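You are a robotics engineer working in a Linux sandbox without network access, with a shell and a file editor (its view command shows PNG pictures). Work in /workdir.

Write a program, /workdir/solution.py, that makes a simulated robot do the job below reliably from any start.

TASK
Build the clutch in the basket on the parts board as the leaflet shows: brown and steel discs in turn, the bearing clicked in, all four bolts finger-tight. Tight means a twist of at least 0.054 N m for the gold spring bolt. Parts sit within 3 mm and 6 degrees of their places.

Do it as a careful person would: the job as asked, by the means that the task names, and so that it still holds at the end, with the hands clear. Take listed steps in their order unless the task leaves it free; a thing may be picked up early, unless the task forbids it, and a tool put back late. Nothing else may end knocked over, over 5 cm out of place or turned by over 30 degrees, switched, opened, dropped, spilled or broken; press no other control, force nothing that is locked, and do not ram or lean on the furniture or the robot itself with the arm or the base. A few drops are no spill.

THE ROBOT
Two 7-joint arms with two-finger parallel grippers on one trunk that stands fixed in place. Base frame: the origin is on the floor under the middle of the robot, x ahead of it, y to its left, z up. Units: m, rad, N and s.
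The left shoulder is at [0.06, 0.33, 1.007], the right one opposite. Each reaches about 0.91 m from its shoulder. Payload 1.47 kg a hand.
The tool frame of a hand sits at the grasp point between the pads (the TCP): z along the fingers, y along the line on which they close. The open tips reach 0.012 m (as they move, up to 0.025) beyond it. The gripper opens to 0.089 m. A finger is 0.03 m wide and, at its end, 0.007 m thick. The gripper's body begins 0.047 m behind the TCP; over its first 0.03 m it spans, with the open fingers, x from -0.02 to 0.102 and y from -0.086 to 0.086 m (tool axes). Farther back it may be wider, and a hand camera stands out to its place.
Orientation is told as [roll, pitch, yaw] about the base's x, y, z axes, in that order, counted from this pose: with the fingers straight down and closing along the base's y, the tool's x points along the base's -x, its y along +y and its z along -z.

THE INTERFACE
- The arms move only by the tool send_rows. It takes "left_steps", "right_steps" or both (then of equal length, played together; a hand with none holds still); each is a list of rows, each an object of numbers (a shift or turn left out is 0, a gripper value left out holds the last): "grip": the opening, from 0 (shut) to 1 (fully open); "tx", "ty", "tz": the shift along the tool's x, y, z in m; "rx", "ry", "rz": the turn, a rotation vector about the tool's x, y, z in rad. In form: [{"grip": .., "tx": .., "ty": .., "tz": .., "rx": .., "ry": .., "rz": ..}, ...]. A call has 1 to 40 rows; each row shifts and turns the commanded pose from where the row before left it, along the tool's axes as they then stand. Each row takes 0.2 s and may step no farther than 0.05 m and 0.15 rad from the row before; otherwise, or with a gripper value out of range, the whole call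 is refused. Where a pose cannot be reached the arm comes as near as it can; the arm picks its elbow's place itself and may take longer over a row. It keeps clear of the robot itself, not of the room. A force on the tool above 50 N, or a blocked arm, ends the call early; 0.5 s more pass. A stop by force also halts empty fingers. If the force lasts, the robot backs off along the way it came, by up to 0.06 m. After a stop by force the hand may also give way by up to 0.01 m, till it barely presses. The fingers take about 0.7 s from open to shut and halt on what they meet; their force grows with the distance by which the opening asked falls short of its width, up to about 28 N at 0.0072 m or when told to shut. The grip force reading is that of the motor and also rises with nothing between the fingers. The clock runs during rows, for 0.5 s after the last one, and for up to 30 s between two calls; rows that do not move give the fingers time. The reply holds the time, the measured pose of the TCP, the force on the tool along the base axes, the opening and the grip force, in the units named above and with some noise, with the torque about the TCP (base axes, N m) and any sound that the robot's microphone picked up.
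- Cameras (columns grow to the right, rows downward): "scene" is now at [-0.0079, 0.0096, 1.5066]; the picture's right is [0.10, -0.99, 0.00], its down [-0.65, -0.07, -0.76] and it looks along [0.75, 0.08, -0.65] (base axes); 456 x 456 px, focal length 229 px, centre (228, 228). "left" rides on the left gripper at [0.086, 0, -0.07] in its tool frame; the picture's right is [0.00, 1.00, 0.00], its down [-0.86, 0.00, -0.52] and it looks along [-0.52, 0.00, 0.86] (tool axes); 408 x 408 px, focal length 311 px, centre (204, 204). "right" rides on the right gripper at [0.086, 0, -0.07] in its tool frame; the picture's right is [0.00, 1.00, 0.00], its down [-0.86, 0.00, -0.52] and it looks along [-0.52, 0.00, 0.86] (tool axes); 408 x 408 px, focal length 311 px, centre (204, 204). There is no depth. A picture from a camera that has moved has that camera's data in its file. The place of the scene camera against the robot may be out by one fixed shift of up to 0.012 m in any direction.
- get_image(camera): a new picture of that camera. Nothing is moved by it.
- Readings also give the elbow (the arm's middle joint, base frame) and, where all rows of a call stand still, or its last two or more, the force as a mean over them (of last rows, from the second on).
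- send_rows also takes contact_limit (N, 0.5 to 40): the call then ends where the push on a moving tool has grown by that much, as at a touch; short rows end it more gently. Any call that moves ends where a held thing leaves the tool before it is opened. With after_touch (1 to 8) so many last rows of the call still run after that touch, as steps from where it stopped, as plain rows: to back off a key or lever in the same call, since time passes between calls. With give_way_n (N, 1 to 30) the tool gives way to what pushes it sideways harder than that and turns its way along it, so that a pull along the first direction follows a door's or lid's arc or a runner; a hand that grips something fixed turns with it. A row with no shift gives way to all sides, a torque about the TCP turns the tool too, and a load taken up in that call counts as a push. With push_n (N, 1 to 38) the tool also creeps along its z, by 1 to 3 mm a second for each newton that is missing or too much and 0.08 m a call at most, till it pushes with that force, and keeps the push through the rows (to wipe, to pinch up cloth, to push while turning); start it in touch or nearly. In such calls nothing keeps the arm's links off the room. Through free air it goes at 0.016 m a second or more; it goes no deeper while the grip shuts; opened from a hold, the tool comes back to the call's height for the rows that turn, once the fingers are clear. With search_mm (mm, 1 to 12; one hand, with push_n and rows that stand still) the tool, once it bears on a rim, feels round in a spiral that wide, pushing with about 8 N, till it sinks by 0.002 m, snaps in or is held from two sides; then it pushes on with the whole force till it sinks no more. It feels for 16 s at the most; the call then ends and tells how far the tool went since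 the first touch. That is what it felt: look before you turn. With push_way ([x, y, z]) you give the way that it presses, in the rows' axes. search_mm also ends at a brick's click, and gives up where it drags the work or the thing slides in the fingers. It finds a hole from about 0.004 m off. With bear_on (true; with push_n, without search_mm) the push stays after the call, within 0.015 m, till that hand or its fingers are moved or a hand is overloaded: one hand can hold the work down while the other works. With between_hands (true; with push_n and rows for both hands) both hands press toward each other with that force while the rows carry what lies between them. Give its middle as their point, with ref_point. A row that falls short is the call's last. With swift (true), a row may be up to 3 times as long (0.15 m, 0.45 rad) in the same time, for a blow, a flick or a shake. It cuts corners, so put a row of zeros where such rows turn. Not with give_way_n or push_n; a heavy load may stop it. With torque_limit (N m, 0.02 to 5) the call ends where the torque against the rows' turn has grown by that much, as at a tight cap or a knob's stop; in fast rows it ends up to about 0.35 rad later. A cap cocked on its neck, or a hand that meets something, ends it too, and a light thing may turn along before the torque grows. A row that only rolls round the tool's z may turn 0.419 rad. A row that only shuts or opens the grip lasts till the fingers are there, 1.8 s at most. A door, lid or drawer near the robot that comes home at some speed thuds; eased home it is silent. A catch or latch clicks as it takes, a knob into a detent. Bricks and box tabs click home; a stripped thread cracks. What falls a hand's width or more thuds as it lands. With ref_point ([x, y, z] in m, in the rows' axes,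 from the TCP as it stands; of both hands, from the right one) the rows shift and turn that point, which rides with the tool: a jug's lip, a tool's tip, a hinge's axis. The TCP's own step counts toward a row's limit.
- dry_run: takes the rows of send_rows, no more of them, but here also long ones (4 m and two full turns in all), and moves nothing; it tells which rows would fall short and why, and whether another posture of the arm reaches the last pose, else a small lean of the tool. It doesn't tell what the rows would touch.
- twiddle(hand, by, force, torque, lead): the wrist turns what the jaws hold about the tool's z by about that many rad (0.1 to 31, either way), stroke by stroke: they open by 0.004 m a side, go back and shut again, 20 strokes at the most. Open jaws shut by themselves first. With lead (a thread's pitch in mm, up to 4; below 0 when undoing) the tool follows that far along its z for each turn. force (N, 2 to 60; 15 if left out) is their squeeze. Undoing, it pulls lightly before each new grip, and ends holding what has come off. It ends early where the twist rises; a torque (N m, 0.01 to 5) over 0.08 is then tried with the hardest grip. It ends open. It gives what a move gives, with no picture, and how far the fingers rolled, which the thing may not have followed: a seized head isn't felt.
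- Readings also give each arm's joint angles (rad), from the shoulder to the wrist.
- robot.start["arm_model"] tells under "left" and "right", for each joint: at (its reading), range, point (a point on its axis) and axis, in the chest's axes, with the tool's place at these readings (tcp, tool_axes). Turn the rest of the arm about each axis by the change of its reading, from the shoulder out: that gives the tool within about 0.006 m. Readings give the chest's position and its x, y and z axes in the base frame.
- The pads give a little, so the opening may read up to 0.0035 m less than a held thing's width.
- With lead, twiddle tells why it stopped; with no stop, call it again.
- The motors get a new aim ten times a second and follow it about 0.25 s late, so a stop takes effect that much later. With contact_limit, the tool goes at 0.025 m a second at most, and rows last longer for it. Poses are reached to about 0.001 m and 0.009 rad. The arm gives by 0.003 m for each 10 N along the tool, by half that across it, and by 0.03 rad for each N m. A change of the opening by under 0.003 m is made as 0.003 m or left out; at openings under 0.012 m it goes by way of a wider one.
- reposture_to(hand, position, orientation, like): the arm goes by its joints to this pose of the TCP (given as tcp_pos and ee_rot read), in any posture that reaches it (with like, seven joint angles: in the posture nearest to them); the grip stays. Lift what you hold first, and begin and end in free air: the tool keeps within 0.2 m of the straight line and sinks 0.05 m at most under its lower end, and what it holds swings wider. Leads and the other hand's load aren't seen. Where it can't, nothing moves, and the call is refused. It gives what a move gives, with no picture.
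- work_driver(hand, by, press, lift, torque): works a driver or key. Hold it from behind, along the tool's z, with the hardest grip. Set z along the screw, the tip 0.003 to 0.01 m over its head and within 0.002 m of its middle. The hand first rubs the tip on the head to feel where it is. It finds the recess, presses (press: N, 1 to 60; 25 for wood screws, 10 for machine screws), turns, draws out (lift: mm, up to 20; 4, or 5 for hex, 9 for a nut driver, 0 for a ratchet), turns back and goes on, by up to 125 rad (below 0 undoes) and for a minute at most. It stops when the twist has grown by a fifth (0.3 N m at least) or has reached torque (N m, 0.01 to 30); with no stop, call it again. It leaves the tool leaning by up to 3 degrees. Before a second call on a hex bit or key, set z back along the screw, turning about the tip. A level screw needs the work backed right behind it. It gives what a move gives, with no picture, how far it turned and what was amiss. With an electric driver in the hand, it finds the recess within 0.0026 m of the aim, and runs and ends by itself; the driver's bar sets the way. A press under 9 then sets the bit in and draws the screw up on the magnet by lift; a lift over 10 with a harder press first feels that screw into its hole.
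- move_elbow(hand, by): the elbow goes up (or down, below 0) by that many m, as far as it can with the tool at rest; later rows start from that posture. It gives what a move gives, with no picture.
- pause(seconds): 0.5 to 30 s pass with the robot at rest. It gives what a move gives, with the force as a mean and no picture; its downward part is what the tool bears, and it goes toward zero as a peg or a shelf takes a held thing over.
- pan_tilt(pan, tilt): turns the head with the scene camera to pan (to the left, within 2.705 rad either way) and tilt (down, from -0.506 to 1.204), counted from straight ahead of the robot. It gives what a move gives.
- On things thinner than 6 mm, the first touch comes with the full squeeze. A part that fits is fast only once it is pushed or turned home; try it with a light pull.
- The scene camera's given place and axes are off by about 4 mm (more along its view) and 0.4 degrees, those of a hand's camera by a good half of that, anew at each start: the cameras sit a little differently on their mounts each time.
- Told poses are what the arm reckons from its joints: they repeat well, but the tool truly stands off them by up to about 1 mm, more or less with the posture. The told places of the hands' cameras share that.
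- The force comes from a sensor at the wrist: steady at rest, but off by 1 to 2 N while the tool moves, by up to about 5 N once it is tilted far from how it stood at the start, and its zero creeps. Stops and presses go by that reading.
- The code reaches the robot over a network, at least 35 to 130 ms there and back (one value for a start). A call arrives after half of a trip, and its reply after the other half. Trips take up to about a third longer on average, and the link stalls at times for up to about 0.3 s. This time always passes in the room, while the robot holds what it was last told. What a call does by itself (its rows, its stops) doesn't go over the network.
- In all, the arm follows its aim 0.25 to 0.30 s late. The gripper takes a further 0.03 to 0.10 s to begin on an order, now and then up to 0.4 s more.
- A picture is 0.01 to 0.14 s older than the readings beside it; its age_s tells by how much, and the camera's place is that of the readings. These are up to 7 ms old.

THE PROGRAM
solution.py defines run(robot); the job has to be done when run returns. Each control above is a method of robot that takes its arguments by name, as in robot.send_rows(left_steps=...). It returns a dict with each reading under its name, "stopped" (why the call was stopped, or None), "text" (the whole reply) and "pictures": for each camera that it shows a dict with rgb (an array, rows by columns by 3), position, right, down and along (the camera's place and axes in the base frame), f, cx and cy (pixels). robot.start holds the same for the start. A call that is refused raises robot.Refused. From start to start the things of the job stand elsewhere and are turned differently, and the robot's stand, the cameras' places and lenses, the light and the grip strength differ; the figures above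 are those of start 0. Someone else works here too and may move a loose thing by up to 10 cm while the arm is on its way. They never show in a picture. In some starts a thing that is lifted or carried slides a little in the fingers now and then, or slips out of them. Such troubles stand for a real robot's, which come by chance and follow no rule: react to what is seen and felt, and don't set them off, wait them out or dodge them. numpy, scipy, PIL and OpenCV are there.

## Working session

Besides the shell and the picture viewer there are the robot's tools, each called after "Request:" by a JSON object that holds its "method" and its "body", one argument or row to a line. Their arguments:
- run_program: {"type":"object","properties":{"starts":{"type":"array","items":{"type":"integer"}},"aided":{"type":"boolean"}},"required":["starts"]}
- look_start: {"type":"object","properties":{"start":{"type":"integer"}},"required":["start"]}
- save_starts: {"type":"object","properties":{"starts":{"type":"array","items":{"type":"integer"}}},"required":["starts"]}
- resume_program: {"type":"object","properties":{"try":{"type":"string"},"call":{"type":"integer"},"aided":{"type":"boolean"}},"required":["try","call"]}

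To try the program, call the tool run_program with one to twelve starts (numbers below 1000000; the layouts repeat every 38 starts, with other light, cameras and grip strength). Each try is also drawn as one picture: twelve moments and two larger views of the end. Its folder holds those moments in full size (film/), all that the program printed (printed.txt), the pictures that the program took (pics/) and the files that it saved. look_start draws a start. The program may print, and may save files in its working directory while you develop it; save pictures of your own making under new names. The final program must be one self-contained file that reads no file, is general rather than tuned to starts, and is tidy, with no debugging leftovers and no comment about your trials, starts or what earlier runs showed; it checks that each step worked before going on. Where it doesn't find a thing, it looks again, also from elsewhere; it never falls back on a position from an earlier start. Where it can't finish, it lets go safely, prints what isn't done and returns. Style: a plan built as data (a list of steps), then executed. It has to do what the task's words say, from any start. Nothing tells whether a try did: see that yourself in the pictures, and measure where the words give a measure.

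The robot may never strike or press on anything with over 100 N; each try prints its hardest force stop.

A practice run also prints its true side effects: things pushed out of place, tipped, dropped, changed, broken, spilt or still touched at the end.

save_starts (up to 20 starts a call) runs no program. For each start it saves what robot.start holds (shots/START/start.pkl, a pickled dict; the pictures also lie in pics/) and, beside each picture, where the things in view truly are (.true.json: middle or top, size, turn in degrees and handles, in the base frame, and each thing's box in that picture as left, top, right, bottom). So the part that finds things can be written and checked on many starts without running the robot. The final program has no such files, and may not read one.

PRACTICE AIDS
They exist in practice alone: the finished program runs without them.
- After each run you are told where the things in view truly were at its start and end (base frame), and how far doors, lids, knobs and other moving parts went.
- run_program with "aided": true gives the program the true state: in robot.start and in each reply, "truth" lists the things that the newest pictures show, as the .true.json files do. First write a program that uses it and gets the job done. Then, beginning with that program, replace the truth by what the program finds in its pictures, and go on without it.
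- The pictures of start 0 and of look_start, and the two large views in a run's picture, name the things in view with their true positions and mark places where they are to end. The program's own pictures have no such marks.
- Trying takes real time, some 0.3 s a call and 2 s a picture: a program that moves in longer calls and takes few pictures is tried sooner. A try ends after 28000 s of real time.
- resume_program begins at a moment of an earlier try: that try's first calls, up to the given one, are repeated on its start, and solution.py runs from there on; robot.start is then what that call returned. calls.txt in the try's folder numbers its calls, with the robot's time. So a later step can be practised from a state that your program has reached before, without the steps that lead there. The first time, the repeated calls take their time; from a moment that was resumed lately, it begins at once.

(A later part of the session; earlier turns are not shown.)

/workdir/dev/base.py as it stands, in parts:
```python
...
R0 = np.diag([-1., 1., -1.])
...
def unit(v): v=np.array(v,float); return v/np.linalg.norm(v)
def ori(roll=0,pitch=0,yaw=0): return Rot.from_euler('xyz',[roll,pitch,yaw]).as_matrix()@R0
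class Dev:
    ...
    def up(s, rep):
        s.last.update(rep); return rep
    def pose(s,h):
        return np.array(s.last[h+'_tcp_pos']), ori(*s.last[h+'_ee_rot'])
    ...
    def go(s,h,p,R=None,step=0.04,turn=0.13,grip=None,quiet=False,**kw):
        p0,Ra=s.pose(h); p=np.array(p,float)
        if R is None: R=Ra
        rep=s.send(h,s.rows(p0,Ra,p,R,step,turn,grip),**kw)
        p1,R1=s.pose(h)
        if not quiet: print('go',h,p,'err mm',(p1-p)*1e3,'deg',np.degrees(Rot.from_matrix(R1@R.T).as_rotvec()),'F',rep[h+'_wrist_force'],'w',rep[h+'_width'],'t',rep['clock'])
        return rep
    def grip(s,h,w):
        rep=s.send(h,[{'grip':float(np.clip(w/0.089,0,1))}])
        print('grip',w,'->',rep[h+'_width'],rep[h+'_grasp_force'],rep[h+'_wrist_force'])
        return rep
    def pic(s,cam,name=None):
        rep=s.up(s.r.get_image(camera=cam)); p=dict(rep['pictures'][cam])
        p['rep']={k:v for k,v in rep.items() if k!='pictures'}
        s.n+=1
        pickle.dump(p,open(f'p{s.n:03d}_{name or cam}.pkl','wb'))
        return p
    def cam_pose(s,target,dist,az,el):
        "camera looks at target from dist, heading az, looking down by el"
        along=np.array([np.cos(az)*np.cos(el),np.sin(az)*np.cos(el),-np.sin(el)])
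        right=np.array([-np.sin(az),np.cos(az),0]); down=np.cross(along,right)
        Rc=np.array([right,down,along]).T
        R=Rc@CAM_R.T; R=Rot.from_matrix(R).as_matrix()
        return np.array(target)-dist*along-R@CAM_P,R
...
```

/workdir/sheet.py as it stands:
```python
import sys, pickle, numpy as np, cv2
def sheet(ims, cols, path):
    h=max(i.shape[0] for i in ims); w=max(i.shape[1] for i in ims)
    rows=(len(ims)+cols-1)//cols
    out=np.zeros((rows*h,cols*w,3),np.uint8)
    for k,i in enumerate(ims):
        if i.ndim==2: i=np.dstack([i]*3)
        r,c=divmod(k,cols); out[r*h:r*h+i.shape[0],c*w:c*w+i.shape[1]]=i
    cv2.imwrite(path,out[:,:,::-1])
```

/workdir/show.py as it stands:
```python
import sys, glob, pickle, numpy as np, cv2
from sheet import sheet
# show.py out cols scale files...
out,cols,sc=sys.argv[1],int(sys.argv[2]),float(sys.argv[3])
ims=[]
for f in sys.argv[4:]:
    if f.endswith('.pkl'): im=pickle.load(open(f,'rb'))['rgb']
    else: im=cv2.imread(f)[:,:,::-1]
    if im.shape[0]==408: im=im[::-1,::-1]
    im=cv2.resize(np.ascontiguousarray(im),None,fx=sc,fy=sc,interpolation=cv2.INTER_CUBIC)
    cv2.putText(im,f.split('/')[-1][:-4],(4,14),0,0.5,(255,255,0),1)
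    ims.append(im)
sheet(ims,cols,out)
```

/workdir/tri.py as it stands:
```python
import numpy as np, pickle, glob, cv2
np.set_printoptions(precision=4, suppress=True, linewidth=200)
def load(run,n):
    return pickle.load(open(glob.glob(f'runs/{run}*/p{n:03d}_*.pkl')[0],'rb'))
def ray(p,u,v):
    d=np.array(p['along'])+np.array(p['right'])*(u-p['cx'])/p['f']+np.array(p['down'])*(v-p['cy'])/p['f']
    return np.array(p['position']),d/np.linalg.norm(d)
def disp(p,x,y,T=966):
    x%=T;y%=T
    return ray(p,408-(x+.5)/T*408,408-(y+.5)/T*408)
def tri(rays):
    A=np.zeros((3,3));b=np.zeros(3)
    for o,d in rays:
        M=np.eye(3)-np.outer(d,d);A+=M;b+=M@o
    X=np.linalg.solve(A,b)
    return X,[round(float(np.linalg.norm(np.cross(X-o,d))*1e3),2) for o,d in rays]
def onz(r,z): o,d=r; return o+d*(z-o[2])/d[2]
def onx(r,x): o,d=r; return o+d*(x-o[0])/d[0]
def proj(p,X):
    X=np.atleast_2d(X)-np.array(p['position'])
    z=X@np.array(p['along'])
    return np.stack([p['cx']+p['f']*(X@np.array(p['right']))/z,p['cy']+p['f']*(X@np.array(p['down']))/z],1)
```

```bash
cd /workdir; cat > dev/kin.py <<'E'
class Chain:
    def __init__(s, model, chest, axes):
        s.at=np.array(model['at']); s.lo,s.hi=np.array(model['range']).T
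        C=np.array(axes,float).T
        s.pt=np.array(model['point'])@C.T+chest
        a=np.array(model['axis'])@C.T; s.ax=a/np.linalg.norm(a,axis=1)[:,None]
        s.tcp=C@np.array(model['tcp'])+chest
        s.R=Rot.from_matrix(C@np.array(model['tool_axes']).T).as_matrix()
        s.K=np.array([np.cross(np.eye(3),v) for v in s.ax]); s.K2=s.K@s.K
    def fk(s,q):
        q=np.atleast_2d(q); n=len(q); dq=q-s.at
        R=np.tile(np.eye(3),(n,1,1)); p=np.tile(s.pt[0],(n,1))
        P=np.empty((n,8,3)); A=np.empty((n,7,3))
        nxt=np.vstack([s.pt[1:],s.tcp])
        for j in range(7):
            P[:,j]=p; A[:,j]=R@s.ax[j]
            R=R@(np.eye(3)+np.sin(dq[:,j,None,None])*s.K[j]+(1-np.cos(dq[:,j,None,None]))*s.K2[j])
            p=p+R@(nxt[j]-s.pt[j])
        P[:,7]=p
        return P,A,R@s.R
    def jac(s,P,A):
        return np.concatenate([np.cross(A,P[:,7:]-P[:,:7]),A],2).transpose(0,2,1)
E
cat > t1.py <<'E'
exec(open('dev/base.py').read()); exec(open('dev/kin.py').read())
st=pickle.load(open('shots/2/start.pkl','rb'))
c=Chain(st['arm_model']['left'],np.array(st['chest position']),st['chest axes'])
log=pickle.load(open('runs/007_start2/log.pkl','rb'))
prev=None
for name,h,r in log:
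    q=np.array(r['left_joint angles']); P,A,R=c.fk(q)
    e=P[0,7]-r['left_tcp_pos']
    s=''
    if prev is not None:
        qm=(q+prev)/2; Pm,Am,_=c.fk(qm); J=c.jac(Pm,Am)[0]; n=np.linalg.svd(J)[2][-1]
        s='null %.3f of %.3f'%(n@(q-prev)*np.sign(n[4]),np.linalg.norm(q-prev))
    print(name,q,(e*1e3).round(1),s,r['clock']); prev=q
P,A,R=c.fk(np.zeros(7)); print(P,A,R)
c=Chain(st['arm_model']['right'],np.array(st['chest position']),st['chest axes'])
P,A,R=c.fk(np.zeros(7)); print(P,A,R)
E
python3 t1.py
```

```text
a [ 0.684 -0.272 -0.253  2.143 -0.072  1.264 -2.681] [ 0.4  0.  -0.3]  0.0
a [ 0.623  0.058 -0.344  1.852  0.021  1.239 -2.869] [-0.4  0.4 -0.2] null 0.009 of 0.500 1.4
a [ 0.539  0.29  -0.356  1.595  0.105  1.276 -2.976] [0.5 0.1 0.3] null -0.014 of 0.383 2.5
b [ 0.539  0.29  -0.356  1.595  0.105  1.276 -2.976] [0.5 0.1 0.3] null -0.000 of 0.000 2.5
b [-0.503  0.41   0.894  1.649 -0.333  1.243 -3.063] [-0.2 -0.4  0.2] null -1.646 of 1.693 4.0
b [-0.789  0.984  1.564  1.641 -0.99   1.527 -3.054] [-0.1 -0.3 -0.1] null -1.117 of 1.172 6.1
b [-0.674  1.524  1.993  1.616 -1.496  1.99  -3.061] [ 0.2  0.3 -0.5] null -0.969 of 0.980 7.4
c [-0.674  1.524  1.993  1.616 -1.496  1.99  -3.061] [ 0.2  0.3 -0.5] null -0.000 of 0.000 7.4
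c [-0.74   1.518  2.014  1.662 -1.471  2.005 -2.697] [-0.1 -0.4 -0.1] null -0.000 of 0.375 8.8
c [-0.808  1.508  2.033  1.696 -1.443  2.018 -2.344] [ 0.1  0.5 -0.3] null 0.002 of 0.363 10.9
c [-0.869  1.499  2.051  1.724 -1.419  2.032 -1.988] [-0.  -0.1 -0.1] null -0.006 of 0.364 12.2
c [-0.934  1.482  2.065  1.747 -1.384  2.035 -1.641] [ 0.1  0.1 -0.2] null 0.007 of 0.356 13.6
c [-0.997  1.459  2.075  1.759 -1.353  2.04  -1.3  ] [ 0.3  0.5 -0.5] null 0.004 of 0.349 14.9
c [-1.063  1.44   2.087  1.772 -1.319  2.039 -0.958] [-0.1 -0.3 -0.5] null 0.001 of 0.351 16.2
c [-1.079  1.44   2.098  1.773 -1.316  2.051 -0.85 ] [-0.1 -0.  -0.2] null -0.018 of 0.110 17.1
d [-1.079  1.44   2.098  1.773 -1.316  2.051 -0.85 ] [-0.1 -0.  -0.2] null -0.000 of 0.000 17.1
d [-1.216  1.621  2.157  2.133 -1.501  1.798 -0.845] [-0.   0.1 -0.4] null 0.004 of 0.532 18.6
d [-1.384  1.751  2.059  2.424 -1.733  1.442 -0.866] [-0.1 -0.7 -0.2] null 0.142 of 0.566 19.9
d [-1.545  1.745  1.815  2.587 -2.084  0.97  -0.819] [-0.2  0.  -0.1] null 0.289 of 0.678 21.2
d [-1.557  1.749  1.641  2.592 -2.459  0.693 -0.696] [-0.1 -0.2  0.4] null 0.191 of 0.513 22.3
e [-1.557  1.749  1.641  2.592 -2.459  0.693 -0.696] [-0.1 -0.2  0.4] null -0.000 of 0.000 22.3
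e [-1.283  1.456  1.689  2.169 -1.768  0.628 -1.295] [-0.1  0.1 -0.2] null 0.037 of 1.088 23.8
e [-0.913  1.363  1.714  1.621 -1.318  0.979 -1.901] [-0.   0.   0.3] null 0.035 of 1.067 25.1
e [-0.173  1.265  1.548  0.454 -1.169  1.456 -2.515] [-0.3 -0.1  0.2] null 0.067 of 1.604 26.8
elb [-0.031  1.021  0.368  0.562 -0.005  1.257 -2.716] [-0.5 -0.8 -0.9] null 1.708 of 1.708 28.8
f [-0.031  1.021  0.368  0.562 -0.005  1.257 -2.716] [-0.5 -0.8 -0.9] null -0.000 of 0.000 28.8
f [-0.265  0.487  0.424  1.415  0.04   1.058 -2.85 ] [ 0.4  0.4 -0.3] null -0.014 of 1.063 30.5
f [-0.391  0.141  0.433  1.824  0.099  1.082 -3.026] [0.7 0.1 0.7] null -0.006 of 0.581 31.9
f [-1.963  0.426  2.082  2.14  -0.358  1.206 -2.836] [-0.4 -0.1 -0.5] null -2.033 of 2.373 34.4
f [-2.086  0.534  2.211  2.225 -0.442  1.278 -2.81 ] [0.2 0.5 0.2] null 0.022 of 0.252 35.3
elb [-2.375  0.393  2.426  2.234 -0.271  1.218 -2.958] [ 0.2 -0.   0.5] null 0.452 of 0.452 36.5
g [-2.375  0.393  2.426  2.234 -0.271  1.218 -2.958] [ 0.2 -0.   0.5] null -0.000 of 0.000 36.5
g [-2.114  0.113  2.313  2.03  -0.093  1.19  -2.904] [0.2 0.2 0.2] null -0.175 of 0.486 38.2
g [-2.147 -0.243  2.386  1.719  0.171  1.25  -2.941] [-0.1  0.3 -0.3] null -0.039 of 0.552 39.5
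g [-2.194 -0.476  2.417  1.433  0.314  1.349 -2.93 ] [0.6 0.5 0.9] null 0.047 of 0.412 40.6
h [-2.194 -0.476  2.417  1.433  0.314  1.349 -2.93 ] [0.6 0.5 0.9] null 0.000 of 0.000 40.6
h [-2.093 -0.127  2.323  1.841  0.098  1.211 -2.941] [0.7 0.4 0.6] null -0.003 of 0.611 42.2
h [-2.169  0.229  2.335  2.112 -0.178  1.192 -2.897] [ 0.   0.3 -0.2] null 0.032 of 0.533 43.5
h [-2.281  0.421  2.349  2.227 -0.311  1.236 -2.923] [-0.1 -0.3 -0.2] null 0.008 of 0.288 44.7
[[[ 0.0601  0.3301  1.007 ]
  [ 0.0601  0.3301  1.007 ]
  [ 0.0601  0.3301  1.3   ]
  [ 0.1127  0.3301  1.3   ]
  [ 0.0352  0.3302  1.6425]
  [ 0.0352  0.3302  1.6425]
  [-0.0408  0.3301  1.7395]
  [-0.0408  0.3301  1.8893]]] [[[ 0.      0.     -1.    ]
  [ 0.      1.      0.    ]
  [-0.0001  0.     -1.    ]
  [ 0.0001  1.     -0.0001]
  [-0.0001 -0.0001 -1.    ]
  [ 0.0002  1.     -0.0001]
  [-0.0001 -0.0002 -1.    ]]] [[[-1.     -0.0002  0.0001]
  [ 0.0002 -1.      0.0002]
  [ 0.0001  0.0002  1.    ]]]
[[[ 0.0601 -0.3299  1.007 ]
  [ 0.0601 -0.3299  1.007 ]
  [ 0.0601 -0.3299  1.3   ]
  [ 0.1126 -0.3299  1.3   ]
  [ 0.0351 -0.33    1.6425]
  [ 0.0351 -0.33    1.6425]
  [-0.0409 -0.33    1.7395]
  [-0.0408 -0.33    1.8893]]] [[[ 0.      0.      1.    ]
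  [-0.      1.      0.    ]
  [-0.     -0.      1.    ]
  [-0.      1.      0.    ]
  [-0.0001 -0.0001  1.    ]
  [-0.      1.      0.0001]
  [-0.     -0.0001  1.    ]]] [[[-1.      0.     -0.    ]
  [-0.     -1.     -0.0001]
  [-0.     -0.0001  1.    ]]]
```

```bash
cd /workdir; cat > dev/plan.py <<'E'
def rotvecs(R):
    return Rot.from_matrix(R).as_rotvec()
def ik_step(c,q,p,R,damp=1e-4,cap=0.4):
    P,A,Rq=c.fk(q); J=c.jac(P,A)
    e=np.concatenate([p-P[:,7],rotvecs(R@Rq.transpose(0,2,1))],1)
    dq=(J.transpose(0,2,1)@np.linalg.solve(J@J.transpose(0,2,1)+damp*np.eye(6),e[...,None]))[...,0]
    dq*=np.minimum(1,cap/(np.abs(dq).max(1,keepdims=True)+1e-9))
    return q+dq,np.linalg.norm(e[:,:3],axis=1)+0.2*np.linalg.norm(e[:,3:],axis=1)
def postures(c,p,R,n=60,seed=0):
    rng=np.random.default_rng(seed)
    q=rng.uniform([-1.5,-0.8,-1.6,0.8,-2.2,-0.5,-3],[1.5,1.5,1.6,2.6,2.2,2.2,3],(n,7))
    for i in range(30):
        q,e=ik_step(c,q,p,R,1e-3 if i<20 else 1e-5)
        q[:,3]=np.maximum(q[:,3],0.45)
    q=(q+np.pi)%(2*np.pi)-np.pi
    return q[(e<5e-4)&(q>c.lo+0.05).all(1)&(q<c.hi-0.05).all(1)]
def between(a,b,step=0.04,turn=0.15):
    rv=rotvecs(a[1].T@b[1]); n=int(max(1,np.ceil(np.linalg.norm(b[0]-a[0])/step),np.ceil(np.linalg.norm(rv)/turn)))
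    return [(a[0]+(b[0]-a[0])*i/n,a[1]@Rot.from_rotvec(rv*i/n).as_matrix()) for i in range(1,n+1)]
def track(c,q,poses):
    Q=[q];E=np.zeros(len(q))
    for a,b in zip(poses,poses[1:]):
        for p,R in between(a,b):
            for i in range(4): q,e=ik_step(c,q,p,R,1e-5)
            Q.append(q);E=np.maximum(E,e)
    return np.array(Q),E
def posture_cost(c,Q):
    T,n,_=Q.shape; q=Q.reshape(-1,7); P,A,R=c.fk(q)
    side=np.sign(c.pt[0,1])
    lim=np.minimum(q-c.lo,c.hi-q).min(1)
    out=(P[:,2:7,1]*side).max(1)-0.33
    low=P[:,2:6,2].min(1)
    cost=(np.maximum(0,0.4-lim)/0.3)**2*3+(np.maximum(0,out-(0.08 if side<0 else 0.2))/0.06)**2+(np.maximum(0,0.95-low)/0.06)**2
    cost+=(1.31-P[:,3,2])*2+0.1*q[:,2]**2+0.05*q[:,4]**2+np.maximum(0,0.5-q[:,3])*30
    return cost.reshape(T,n).max(0)
class Dev2(Dev):
    def __init__(s,robot,start=None):
        Dev.__init__(s,robot)
        st=robot.start if 'arm_model' in robot.start else pickle.load(open('/workdir/shots/2/start.pkl','rb'))
        s.c={h:Chain(st['arm_model'][h],np.array(st['chest position']),st['chest axes']) for h in('left','right')}
    def q(s,h): return np.array(s.last[h+'_joint angles'])
    def best(s,h,poses):
        c=s.c[h]; poses=[(np.array(p,float),R) for p,R in poses]
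        q=postures(c,*poses[0])
        if not len(q): return None,99
        Q,E=track(c,q,poses); cost=posture_cost(c,Q)+100*(E>1e-3)
        i=np.argmin(cost); return q[i],cost[i]
    def ready(s,h,poses):
        poses=[(np.array(p,float),R) for p,R in poses]
        q,cost=s.best(h,poses)
        Q,E=track(s.c[h],s.q(h)[None],[s.pose(h)]+poses); c0=posture_cost(s.c[h],Q)[0]+100*(E[0]>1e-3)
        print('ready',h,q,'cost %.2f direct %.2f'%(cost,c0))
        if c0<cost+0.7: return s.go(h,*poses[0])
        p,R=poses[0]; t=s.last['clock']
        rep=s.up(s.r.reposture_to(hand=h,position=[float(v) for v in p],orientation=[float(v) for v in Rot.from_matrix(R@R0).as_euler('xyz')],like=[float(v) for v in q]))
        print('  repost',s.q(h)-q,rep['stopped'],'%.1fs'%(rep['clock']-t),(s.pose(h)[0]-p)*1e3)
        return rep
    def view(s,h,target,dist,az,el,name=None):
        s.ready(h,[s.cam_pose(target,dist,np.radians(az),np.radians(el))]); return s.pic(h,name)
    def truth(s,key):
        return [(t['name'][:5],t['centre'],t['yaw'],t['tilt']) for t in s.last.get('truth',[]) if any(k in t['name'] for k in key.split())]
def tool(z,y):
    z=unit(z); y=unit(np.array(y)-z*np.dot(y,z)); return np.array([np.cross(y,z),y,z]).T
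def tip(w): return 0.025-0.013*(w/0.089)**3
def tail(rep): return rep['text'].split('head pan, tilt')[1].split('\n',1)[1:] 
E
cat > mk.sh <<'E'
#!/bin/bash
cat /workdir/dev/base.py /workdir/dev/kin.py /workdir/dev/plan.py "$@" > /workdir/solution.py
E
cat > dev/e4.py <<'E'
def run(robot):
    d=Dev2(robot)
    d.ready('left',[([0.45,0.2,1.0],ori(yaw=np.pi/2))])
    d.view('right',[0.45,0.2,1.06],0.36,90,10,'g')
    for w in (0.06,0.03,0.0):
        d.grip('left',w); d.pic('right','g')
    d.view('right',[0.45,0.2,1.0],0.22,90,10,'g')
    d.view('right',[0.45,0.2,1.06],0.36,90,10,'g')
    d.go('left',[0.45,0.2,1.0],ori(yaw=np.pi)); d.pic('right','g')
    d.view('right',[0.45,0.2,1.0],0.22,90,10,'g')
    d.go('right',[0.4,-0.3,1.05],ori(yaw=np.pi/2))
    d.ready('left',[([0.45,0.42,0.95],ori(yaw=np.pi))])
    for w in (0.089,0.08,0.07,0.06,0.045,0.03,0.015,0):
        d.grip('left',w)
        rep=d.go('left',[0.45,0.42,0.745+tip(w)],quiet=True)
        rep=d.go('left',[0.45,0.42,0.745],step=0.001,contact_limit=2.0,quiet=True)
        print(w,rep['left_tcp_pos'][2]-0.74,rep['left_wrist_force'])
        d.go('left',[0.45,0.42,0.78],quiet=True)
E
./mk.sh dev/e4.py
```

```text
(no output)
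```

Request:
{"method": "run_program", "body": {
  "starts": [2]
}}

```text
start 2: the program ran to its end; ended at 71 s after 51 calls; force stops 0; side effects: none; picture: runs/008_start2/film.png
truly, at the start (base frame, m): brown friction disc middle [0.407, 0.248, 0.81], turned -90.0 degrees; steel clutch disc middle [0.551, 0.248, 0.805], turned -90.0 degrees; brown friction disc middle [0.443, 0.248, 0.81], turned -90.0 degrees; steel clutch disc middle [0.587, 0.248, 0.805], turned -90.0 degrees; brown friction disc middle [0.479, 0.248, 0.81], turned -90.0 degrees; steel clutch disc middle [0.623, 0.248, 0.805], turned -90.0 degrees; brown friction disc middle [0.515, 0.248, 0.81], turned -90.0 degrees; four-cup pressure plate middle [0.585, -0.14, 0.765], turned -90.0 degrees; red clutch spring middle [0.385, -0.159, 0.766], turned -63.0 degrees; red clutch spring middle [0.67, -0.098, 0.754], turned -12.0 degrees; red clutch spring middle [0.464, -0.182, 0.766], turned -179.0 degrees; red clutch spring middle [0.564, -0.33, 0.754], turned 23.0 degrees; black lifter pin middle [0.481, -0.309, 0.761], turned 10.0 degrees; gold spring bolt middle [0.395, 0.034, 0.763], turned 127.0 degrees; gold spring bolt middle [0.72, -0.24, 0.751], turned 67.0 degrees; gold spring bolt middle [0.517, -0.061, 0.763], turned -166.0 degrees
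truly, at the end (base frame, m): brown friction disc middle [0.407, 0.248, 0.81], turned -90.0 degrees; steel clutch disc middle [0.551, 0.248, 0.805], turned -90.0 degrees; brown friction disc middle [0.443, 0.248, 0.81], turned -90.0 degrees; steel clutch disc middle [0.587, 0.248, 0.805], turned -90.0 degrees; brown friction disc middle [0.479, 0.248, 0.81], turned -90.0 degrees; steel clutch disc middle [0.623, 0.248, 0.805], turned -90.0 degrees; brown friction disc middle [0.515, 0.248, 0.81], turned -90.0 degrees; four-cup pressure plate middle [0.585, -0.14, 0.765], turned -90.0 degrees; red clutch spring middle [0.385, -0.159, 0.766], turned -63.0 degrees; red clutch spring middle [0.67, -0.098, 0.754], turned -12.0 degrees; red clutch spring middle [0.464, -0.182, 0.766], turned -179.0 degrees; red clutch spring middle [0.564, -0.33, 0.754], turned 23.0 degrees; black lifter pin middle [0.481, -0.309, 0.761], turned 10.0 degrees; gold spring bolt middle [0.395, 0.034, 0.763], turned 127.0 degrees; gold spring bolt middle [0.517, -0.061, 0.763], turned -166.0 degrees; gold spring bolt middle [0.529, -0.261, 0.763], turned -173.0 degrees
y right [ 0.7827 -0.0051 -0.139   2.0357  0.996   0.7992  1.5988] cost 0.07 direct 0.07
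go right [0.45   0.0926 1.0569] err mm [ 0.3    -0.247  -0.1703] deg [0.1522 0.1505 0.0698] F [0.2, 0.1, 0.3] w 0.0888 t 22.3
go right [ 0.4  -0.3   1.05] err mm [-0.3 -0.9  1.5] deg [ 0.1145 -0.2865 -0.0459] F [-0.3, -0.2, 0.0] w 0.0888 t 25.3
ready left [-0.1729 -0.2117 -0.0512  2.3164 -0.0125  1.0366 -0.2167] cost 0.01 direct 0.02
go left [0.45 0.42 0.95] err mm [ 0.2 -0.9  0.1] deg [ 0.1148 -0.1144  0.206 ] F [0.0, -0.1, 0.0] w 0.0 t 28.1
grip 0.089 -> 0.0888 0.0 [-0.1, -0.2, 0.0]
STOP stopped in row 7 (left hand): the force on the tool changed by as much as was asked; the commanded pose now lies on the row's line, as far along as the tool got
0.089 0.0121 [-0.1, 0.0, 0.2]
grip 0.08 -> 0.0799 0.1 [0.0, -0.1, 0.1]
STOP stopped in row 7 (left hand): the force on the tool changed by as much as was asked; the commanded pose now lies on the row's line, as far along as the tool got
0.08 0.015499999999999958 [0.3, -0.1, 0.6]
grip 0.07 -> 0.07 0.1 [0.0, 0.0, -0.1]
STOP stopped in row 7 (left hand): the force on the tool changed by as much as was asked; the commanded pose now lies on the row's line, as far along as the tool got
0.07 0.01870000000000005 [0.0, 0.0, 0.2]
grip 0.06 -> 0.0601 0.1 [-0.1, -0.2, 0.0]
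STOP stopped in row 8 (left hand): the force on the tool changed by as much as was asked; the commanded pose now lies on the row's line, as far along as the tool got
0.06 0.02080000000000004 [0.0, -0.1, 0.2]
grip 0.045 -> 0.0448 0.0 [-0.1, 0.0, -0.1]
STOP stopped in row 6 (left hand): the force on the tool changed by as much as was asked; the commanded pose now lies on the row's line, as far along as the tool got
0.045 0.023499999999999965 [0.1, 0.0, 0.3]
grip 0.03 -> 0.03 0.0 [0.0, -0.1, -0.2]
STOP stopped in row 6 (left hand): the force on the tool changed by as much as was asked; the commanded pose now lies on the row's line, as far along as the tool got
0.03 0.024800000000000044 [-0.1, 0.1, 0.5]
grip 0.015 -> 0.0148 0.1 [-0.2, -0.1, -0.1]
STOP stopped in row 7 (left hand): the force on the tool changed by as much as was asked; the commanded pose now lies on the row's line, as far along as the tool got
0.015 0.02510000000000001 [0.1, 0.0, 0.4]
grip 0 -> 0.0 22.6 [0.0, -0.1, 0.0]
STOP stopped in row 8 (left hand): the force on the tool changed by as much as was asked; the commanded pose now lies on the row's line, as far along as the tool got
0 0.0242 [0.2, 0.1, 0.2]
```

```bash
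cd /workdir; R=$(ls -d runs/* | tail -1); echo $R; grep -v "^STOP stopped in row" $R/printed.txt | cut -c1-200;  python3 show.py v/a.png 3 1.5 $R/p001* $R/p003* $R/p004* $R/p005* $R/p007* $R/p008*
```

```text
runs/008_start2
ready left [ 0.2908 -0.2156  0.0285  2.1737  0.0065  1.1833 -1.2546] cost 0.01 direct 0.04
go left [0.45 0.2  1.  ] err mm [ 0.4 -0.6  0. ] deg [ 0.0003  0.2865 -0.1029] F [0.0, 0.1, 0.0] w 0.0888 t 3.3
ready right [ 0.3226 -0.2527 -0.0178  2.0508  0.8781  1.1921  1.5965] cost 0.05 direct 57.57
  repost [ 0.0054  0.0027 -0.0062 -0.0018  0.0019  0.0039 -0.0065] None 5.4s [ 0.2    -0.2739  0.1189]
grip 0.06 -> 0.0601 0.1 [-0.1, -0.1, -0.2]
grip 0.03 -> 0.03 0.0 [-0.1, 0.0, -0.1]
grip 0.0 -> 0.0 22.5 [-0.1, 0.0, -0.1]
ready right [ 0.7827 -0.0051 -0.139   2.0357  0.996   0.7992  1.5988] cost 0.07 direct 0.07
go right [0.45   0.0926 1.0569] err mm [ 0.8    -0.147  -0.8703] deg [-0.0186  0.2641 -0.2021] F [-0.1, 0.4, 0.3] w 0.0888 t 15.0
ready right [ 0.3226 -0.2527 -0.0178  2.0508  0.8781  1.1921  1.5965] cost 0.05 direct 0.07
go right [ 0.45   -0.0452  1.1412] err mm [-0.9     0.4261  0.6189] deg [-0.1343 -0.3399 -0.3761] F [0.3, 0.3, 0.4] w 0.0888 t 16.9
go left [0.45 0.2  1.  ] err mm [0.  0.9 0.5] deg [ 0.1149 -0.1143  0.3205] F [0.0, -0.1, 0.0] w 0.0 t 20.4
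ready right [ 0.7827 -0.0051 -0.139   2.0357  0.996   0.7992  1.5988] cost 0.07 direct 0.07
go right [0.45   0.0926 1.0569] err mm [ 0.3    -0.247  -0.1703] deg [0.1522 0.1505 0.0698] F [0.2, 0.1, 0.3] w 0.0888 t 22.3
go right [ 0.4  -0.3   1.05] err mm [-0.3 -0.9  1.5] deg [ 0.1145 -0.2865 -0.0459] F [-0.3, -0.2, 0.0] w 0.0888 t 25.3
ready left [-0.1729 -0.2117 -0.0512  2.3164 -0.0125  1.0366 -0.2167] cost 0.01 direct 0.02
go left [0.45 0.42 0.95] err mm [ 0.2 -0.9  0.1] deg [ 0.1148 -0.1144  0.206 ] F [0.0, -0.1, 0.0] w 0.0 t 28.1
grip 0.089 -> 0.0888 0.0 [-0.1, -0.2, 0.0]
0.089 0.0121 [-0.1, 0.0, 0.2]
grip 0.08 -> 0.0799 0.1 [0.0, -0.1, 0.1]
0.08 0.015499999999999958 [0.3, -0.1, 0.6]
grip 0.07 -> 0.07 0.1 [0.0, 0.0, -0.1]
0.07 0.01870000000000005 [0.0, 0.0, 0.2]
grip 0.06 -> 0.0601 0.1 [-0.1, -0.2, 0.0]
0.06 0.02080000000000004 [0.0, -0.1, 0.2]
grip 0.045 -> 0.0448 0.0 [-0.1, 0.0, -0.1]
0.045 0.023499999999999965 [0.1, 0.0, 0.3]
grip 0.03 -> 0.03 0.0 [0.0, -0.1, -0.2]
0.03 0.024800000000000044 [-0.1, 0.1, 0.5]
grip 0.015 -> 0.0148 0.1 [-0.2, -0.1, -0.1]
0.015 0.02510000000000001 [0.1, 0.0, 0.4]
grip 0 -> 0.0 22.6 [0.0, -0.1, 0.0]
0 0.0242 [0.2, 0.1, 0.2]
```

View /workdir/v/a.png

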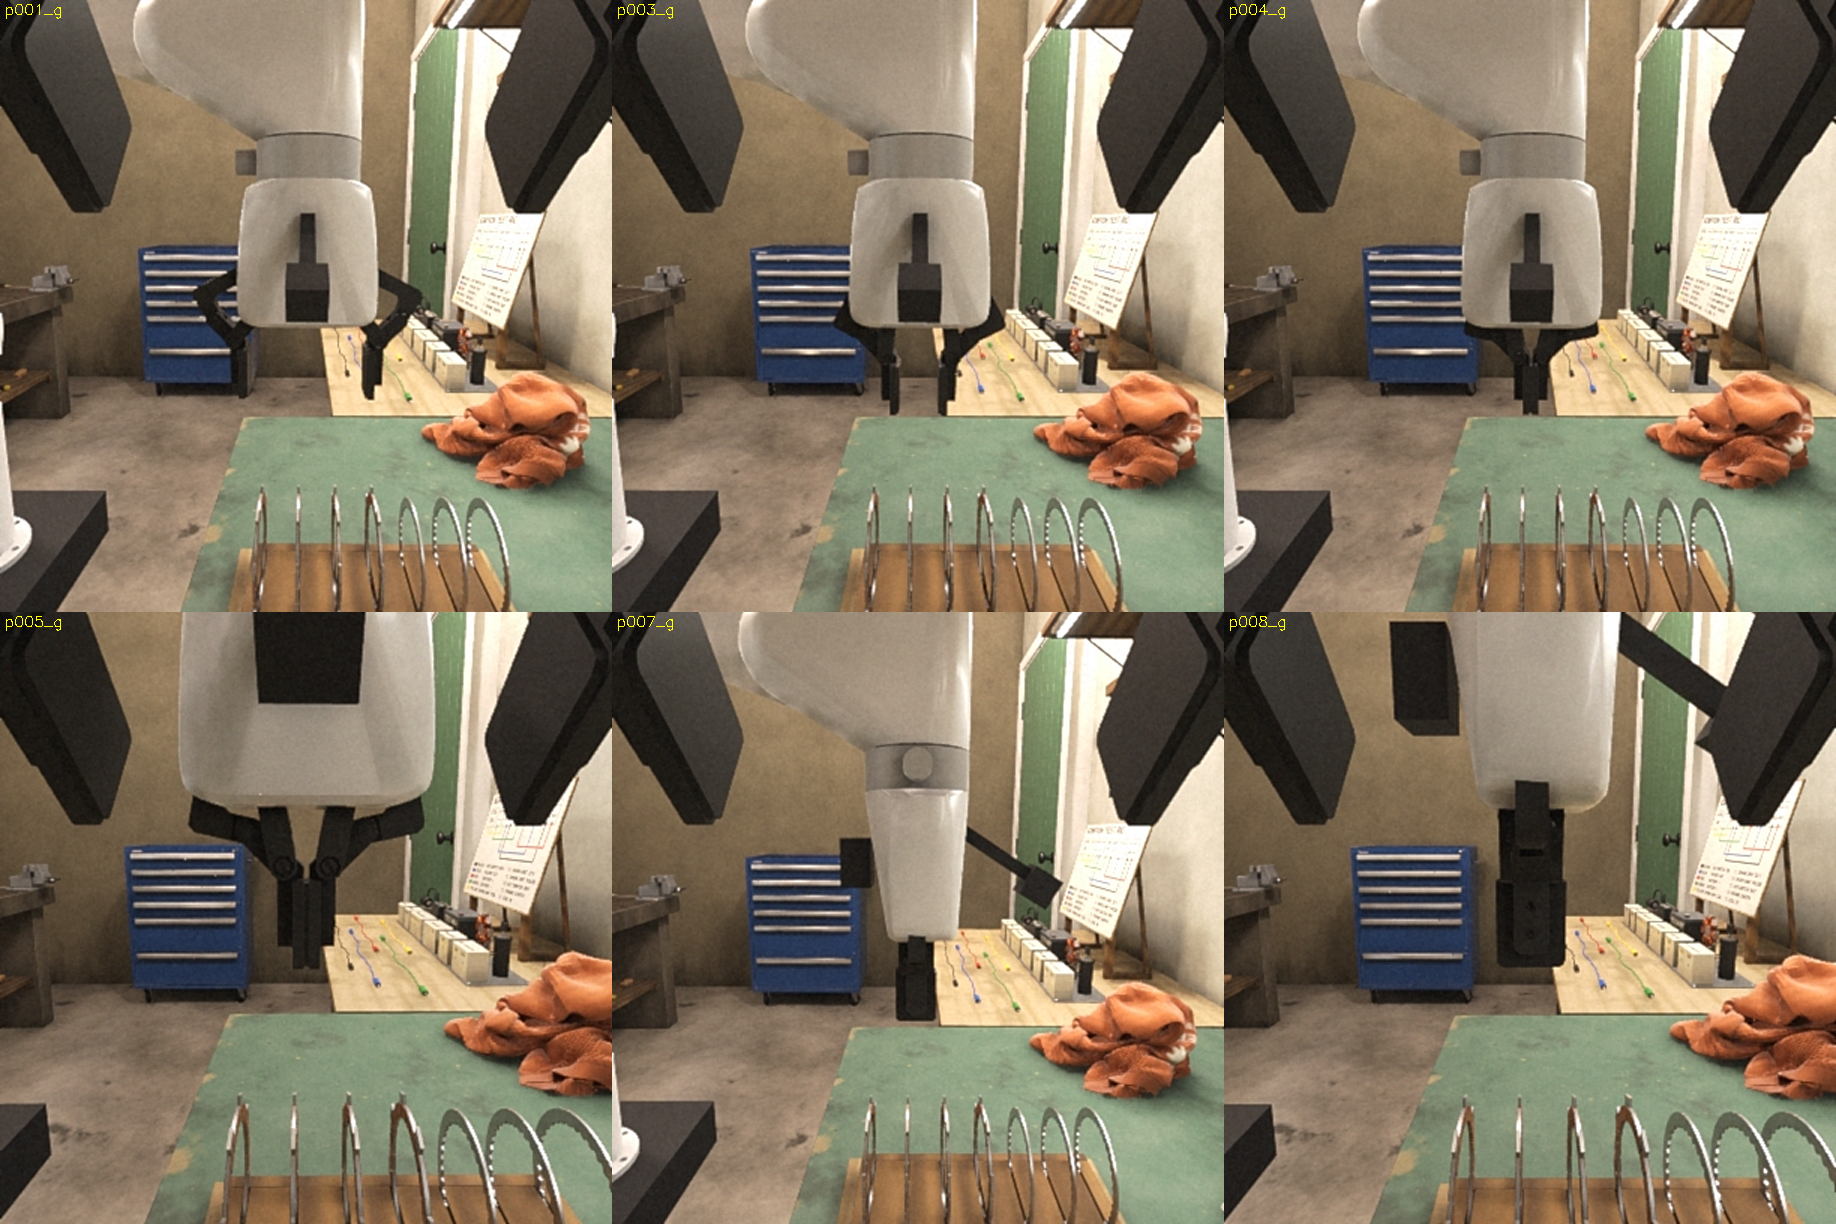

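```bash
cd /workdir; python3 -c "
from tri import *
def ony(r,y): o,d=r; return o+d*(y-o[1])/d[1]
def m(n,name,q,dy):
    p=load('008',n); X=ony(disp(p,*q,T=612),0.2-dy)-np.array(p['rep']['left_tcp_pos']); print(n,name,(X[[0,2]]*1e3).round(1))
m(5,'tip L',(294,968),.015);m(5,'tip R',(320,968),.015);m(5,'step L',(278,945),.008);m(5,'step R',(335,945),.008);m(5,'pivot L',(270,868),.012);m(5,'pivot R',(342,868),.012);m(5,'link L',(189,829),.007);m(5,'link R',(424,829),.007);m(5,'body L',(179,740),.012);m(5,'body R',(434,740),.012);m(5,'body bot',(306,795),.02)
m(8,'pad',(1497,966),.0065);m(8,'pad',(1565,966),.0065);m(8,'padtop',(1497,882),.0065);m(8,'boss',(1514,950),.012);m(8,'boss',(1548,950),.012);m(8,'body',(1477,800),.045);m(8,'body',(1608,800),.045);m(8,'box',(1394,718),.02);m(8,'box',(1389,622),.02)
m(7,'cam',(1062,885),.012);m(7,'cam',(1046,906),.012);m(7,'cam',(1014,886),.012);m(7,'body top',(866,790),.03);m(7,'body top',(969,790),.03);m(7,'wrist',(739,640),.0);m(7,'wrist',(972,640),.0);m(7,'flange',(866,745),0)
m(1,'link',(192,293),.007);m(1,'link',(421,293),.007);m(1,'tip',(238,397),.015);m(1,'tip',(376,397),.015);m(1,'knuckle',(228,340),.01)
m(3,'link',(834,320),.007);m(3,'link',(1005,320),.007)
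"
sed -i 's/^def tip(w).*/def tip(w): return 0.0251-0.055+np.sqrt(0.055**2-((w-0.018)\/2)**2)/' dev/plan.py
cat > dev/e5.py <<'E'
def run(robot):
    d=Dev2(robot)
    B=np.array([0.525,0.04,0])
    d.view('right',B+[0,0,0.80],0.24,135,35,'b')
    for k,slot in enumerate([0,4,1,5,2,6,3]):
        brown=slot<4
        C=B+[-0.118+0.036*slot,0.208,0.810 if brown else 0.805]
        a=np.radians(0)
        zt=np.array([0,-np.sin(a),-np.cos(a)])
        Rg=tool(zt,[1,0,0])
        over=0.0065
        off=0.054-over+tip(0.003)
        pg=C-zt*off
        az=np.radians(-22.5); tilt=np.radians([14,14,13,13,12,11,10][k])
        u=np.array([np.cos(az),np.sin(az),0]); Z=np.array([0,0,1.])
        zp=u*np.cos(tilt)-Z*np.sin(tilt); n=Z*np.cos(tilt)+u*np.sin(tilt)
        Rp=tool(zp,n)
        near=B-u*0.0535+Z*0.8105
        Cp=near+zp*0.054
        pp=Cp-zp*off
        up=pg+[0,0,0.09]
        seq=[(pg+[0,0,0.05],Rg),(pg,Rg),(up,Rg),(pp+[0,0,0.13],Rp),(pp,Rp)]
        d.grip('left',0.016)
        d.ready('left',seq)
        d.go('left',pg,Rg,step=0.01); d.grip('left',0)
        d.go('left',up,Rg,step=0.02); d.go('left',pp+[0,0,0.13],Rp)
        d.go('left',pp+[0,0,0.015],Rp,step=0.02); d.pic('right','a'); print(d.truth('disc'))
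        d.go('left',pp-[0,0,0.004],Rp,step=0.002,contact_limit=2); d.pic('right','b')
        d.go('left',d.pose('left')[0]+[0,0,0.003],Rp)
        d.grip('left',0.009); d.pic('right','c')
        rep=d.go('left',d.pose('left')[0]-zp*0.02,Rp,step=0.004); print(tail(rep)); d.pic('right','d'); print(d.truth('disc basket'))
        d.go('left',d.pose('left')[0]+[0,0,0.14],Rp)
        if k==2: break
E
./mk.sh dev/e5.py
```

```text
Traceback (most recent call last):
  File "<string>", line 6, in <module>
    m(5,'tip L',(294,968),.015);m(5,'tip R',(320,968),.015);m(5,'step L',(278,945),.008);m(5,'step R',(335,945),.008);m(5,'pivot L',(270,868),.012);m(5,'pivot R',(342,868),.012);m(5,'link L',(189,829),.007);m(5,'link R',(424,829),.007);m(5,'body L',(179,740),.012);m(5,'body R',(434,740),.012);m(5,'body bot',(306,795),.02)
    ~^^^^^^^^^^^^^^^^^^^^^^^^^^
  File "<string>", line 5, in m
    p=load('008',n); X=ony(disp(p,*q,T=612),0.2-dy)-np.array(p['rep']['left_tcp_pos']); print(n,name,(X[[0,2]]*1e3).round(1))
                                                             ~~~~~~~~^^^^^^^^^^^^^^^^
KeyError: 'left_tcp_pos'
```

Request:
{"method": "run_program", "body": {
  "starts": [2],
  "aided": true
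}}

```text
start 2: the program ran to its end; ended at 81 s after 50 calls; force stops 0; side effects: none; picture: runs/009_start2/film.png
truly, at the start (base frame, m): brown friction disc middle [0.407, 0.248, 0.81], turned -90.0 degrees; steel clutch disc middle [0.551, 0.248, 0.805], turned -90.0 degrees; brown friction disc middle [0.443, 0.248, 0.81], turned -90.0 degrees; steel clutch disc middle [0.587, 0.248, 0.805], turned -90.0 degrees; brown friction disc middle [0.479, 0.248, 0.81], turned -90.0 degrees; steel clutch disc middle [0.623, 0.248, 0.805], turned -90.0 degrees; brown friction disc middle [0.515, 0.248, 0.81], turned -90.0 degrees; four-cup pressure plate middle [0.585, -0.14, 0.765], turned -90.0 degrees; red clutch spring middle [0.385, -0.159, 0.766], turned -63.0 degrees; red clutch spring middle [0.67, -0.098, 0.754], turned -12.0 degrees; red clutch spring middle [0.464, -0.182, 0.766], turned -179.0 degrees; red clutch spring middle [0.564, -0.33, 0.754], turned 23.0 degrees; black lifter pin middle [0.481, -0.309, 0.761], turned 10.0 degrees; gold spring bolt middle [0.395, 0.034, 0.763], turned 127.0 degrees; gold spring bolt middle [0.72, -0.24, 0.751], turned 67.0 degrees; gold spring bolt middle [0.517, -0.061, 0.763], turned -166.0 degrees
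truly, at the end (base frame, m): brown friction disc middle [0.68, 0.099, 0.75], turned -78.0 degrees; steel clutch disc middle [0.524, 0.04, 0.775], turned -121.0 degrees; brown friction disc middle [0.527, 0.04, 0.793], turned -134.0 degrees; steel clutch disc middle [0.587, 0.248, 0.805], turned -90.0 degrees; brown friction disc middle [0.481, 0.248, 0.81], turned -89.0 degrees; steel clutch disc middle [0.623, 0.248, 0.805], turned -90.0 degrees; brown friction disc middle [0.515, 0.248, 0.81], turned -90.0 degrees; four-cup pressure plate middle [0.585, -0.14, 0.765], turned -90.0 degrees; red clutch spring middle [0.385, -0.159, 0.766], turned -63.0 degrees; red clutch spring middle [0.67, -0.098, 0.754], turned -12.0 degrees; red clutch spring middle [0.464, -0.182, 0.766], turned -179.0 degrees; gold spring bolt middle [0.395, 0.034, 0.763], turned 127.0 degrees; gold spring bolt middle [0.517, -0.061, 0.763], turned -166.0 degrees; clutch basket with hub middle [0.525, 0.04, 0.782], turned -90.0 degrees; clutch parts board middle [0.515, 0.01, 0.758], turned -90.0 degrees; clutch leaflet middle [0.832, 0.045, 0.873], turned -98.0 degrees
], -90.0, 90), ('brown', [0.479, 0.248, 0.81], -90.0, 90), ('steel', [0.623, 0.248, 0.805], -90.0, 90), ('brown', [0.515, 0.248, 0.81], -90.0, 90), ('clutc', [0.525, 0.04, 0.782], -90.0, 0)]
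go left [0.4411 0.074  0.9651] err mm [-1.5  0.7  0.2] deg [0.1377 0.0329 0.0285] F [-0.6, 2.7, 0.0] w 0.008 t 53.9
grip 0.016 -> 0.016 0.0 [-0.6, 2.4, -0.1]
ready left [ 0.6399 -0.2391 -0.4098  2.3765 -0.1132  0.988   1.8738] cost 4.84 direct 4.79
go left [0.443  0.248  0.9321] err mm [-1.      0.3     0.4138] deg [ 0.0003 -0.1719  0.2175] F [-0.2, 0.0, -0.1] w 0.016 t 59.0
go left [0.443  0.248  0.8821] err mm [ 0.3     0.4    -0.3862] deg [ 0.2292 -0.0006 -0.2981] F [0.0, -0.1, 0.1] w 0.016 t 60.9
grip 0 -> 0.0028 25.0 [-0.1, -0.1, 0.1]
go left [0.443  0.248  0.9721] err mm [-0.2    -0.5     0.7138] deg [0.0566 0.2293 0.3322] F [-0.1, -0.1, -0.1] w 0.0028 t 63.9
go left [0.4593 0.0672 0.9446] err mm [ 0.9088 -0.0175  1.3315] deg [-0.2577 -0.0231 -0.086 ] F [-0.4, 2.5, -0.2] w 0.0028 t 68.1
go left [0.4593 0.0672 0.8296] err mm [ 0.1088 -0.1175 -0.2685] deg [-0.2577 -0.0231 -0.086 ] F [-0.5, 2.6, -0.3] w 0.0028 t 70.0
[('brown', [0.68, 0.099, 0.75], -78.0, 8), ('steel', [0.524, 0.04, 0.775], -121.0, 180), ('brown', [0.526, 0.04, 0.813], -134.0, 167), ('steel', [0.587, 0.248, 0.805], -90.0, 90), ('brown', [0.481, 0.248, 0.81], -89.0, 88), ('steel', [0.623, 0.248, 0.805], -90.0, 90), ('brown', [0.515, 0.248, 0.81], -90.0, 90)]
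STOP stopped in row 9 (left hand): the force on the tool changed by as much as was asked; the commanded pose now lies on the row's line, as far along as the tool got
go left [0.4593 0.0672 0.8106] err mm [-0.1912 -0.4175  6.9315] deg [-0.0462 -0.1109 -0.2008] F [-0.3, 2.4, 0.6] w 0.0028 t 72.6
go left [0.4591 0.0668 0.8205] err mm [-0.4  1.  -1.3] deg [-0.1519 -0.067  -0.0861] F [-0.4, 0.7, -0.2] w 0.0028 t 74.5
grip 0.009 -> 0.0076 0.1 [-0.1, 3.9, 2.2]
go left [0.4406 0.0762 0.8244] err mm [-0.096  -0.6575 -0.599 ] deg [-0.046  -0.111  -0.0289] F [-0.4, 2.6, -0.1] w 0.008 t 78.2
[]
[('brown', [0.68, 0.099, 0.75], -78.0, 8), ('steel', [0.524, 0.04, 0.775], -121.0, 180), ('brown', [0.527, 0.04, 0.793], -134.0, 162), ('steel', [0.587, 0.248, 0.805], -90.0, 90), ('brown', [0.481, 0.248, 0.81], -89.0, 88), ('steel', [0.623, 0.248, 0.805], -90.0, 90), ('brown', [0.515, 0.248, 0.81], -90.0, 90), ('clutc', [0.525, 0.04, 0.782], -90.0, 0)]
go left [0.4405 0.0755 0.9638] err mm [0.6 0.1 0.6] deg [-0.17    0.1884  0.0282] F [-0.4, 2.4, 0.0] w 0.008 t 80.7
```

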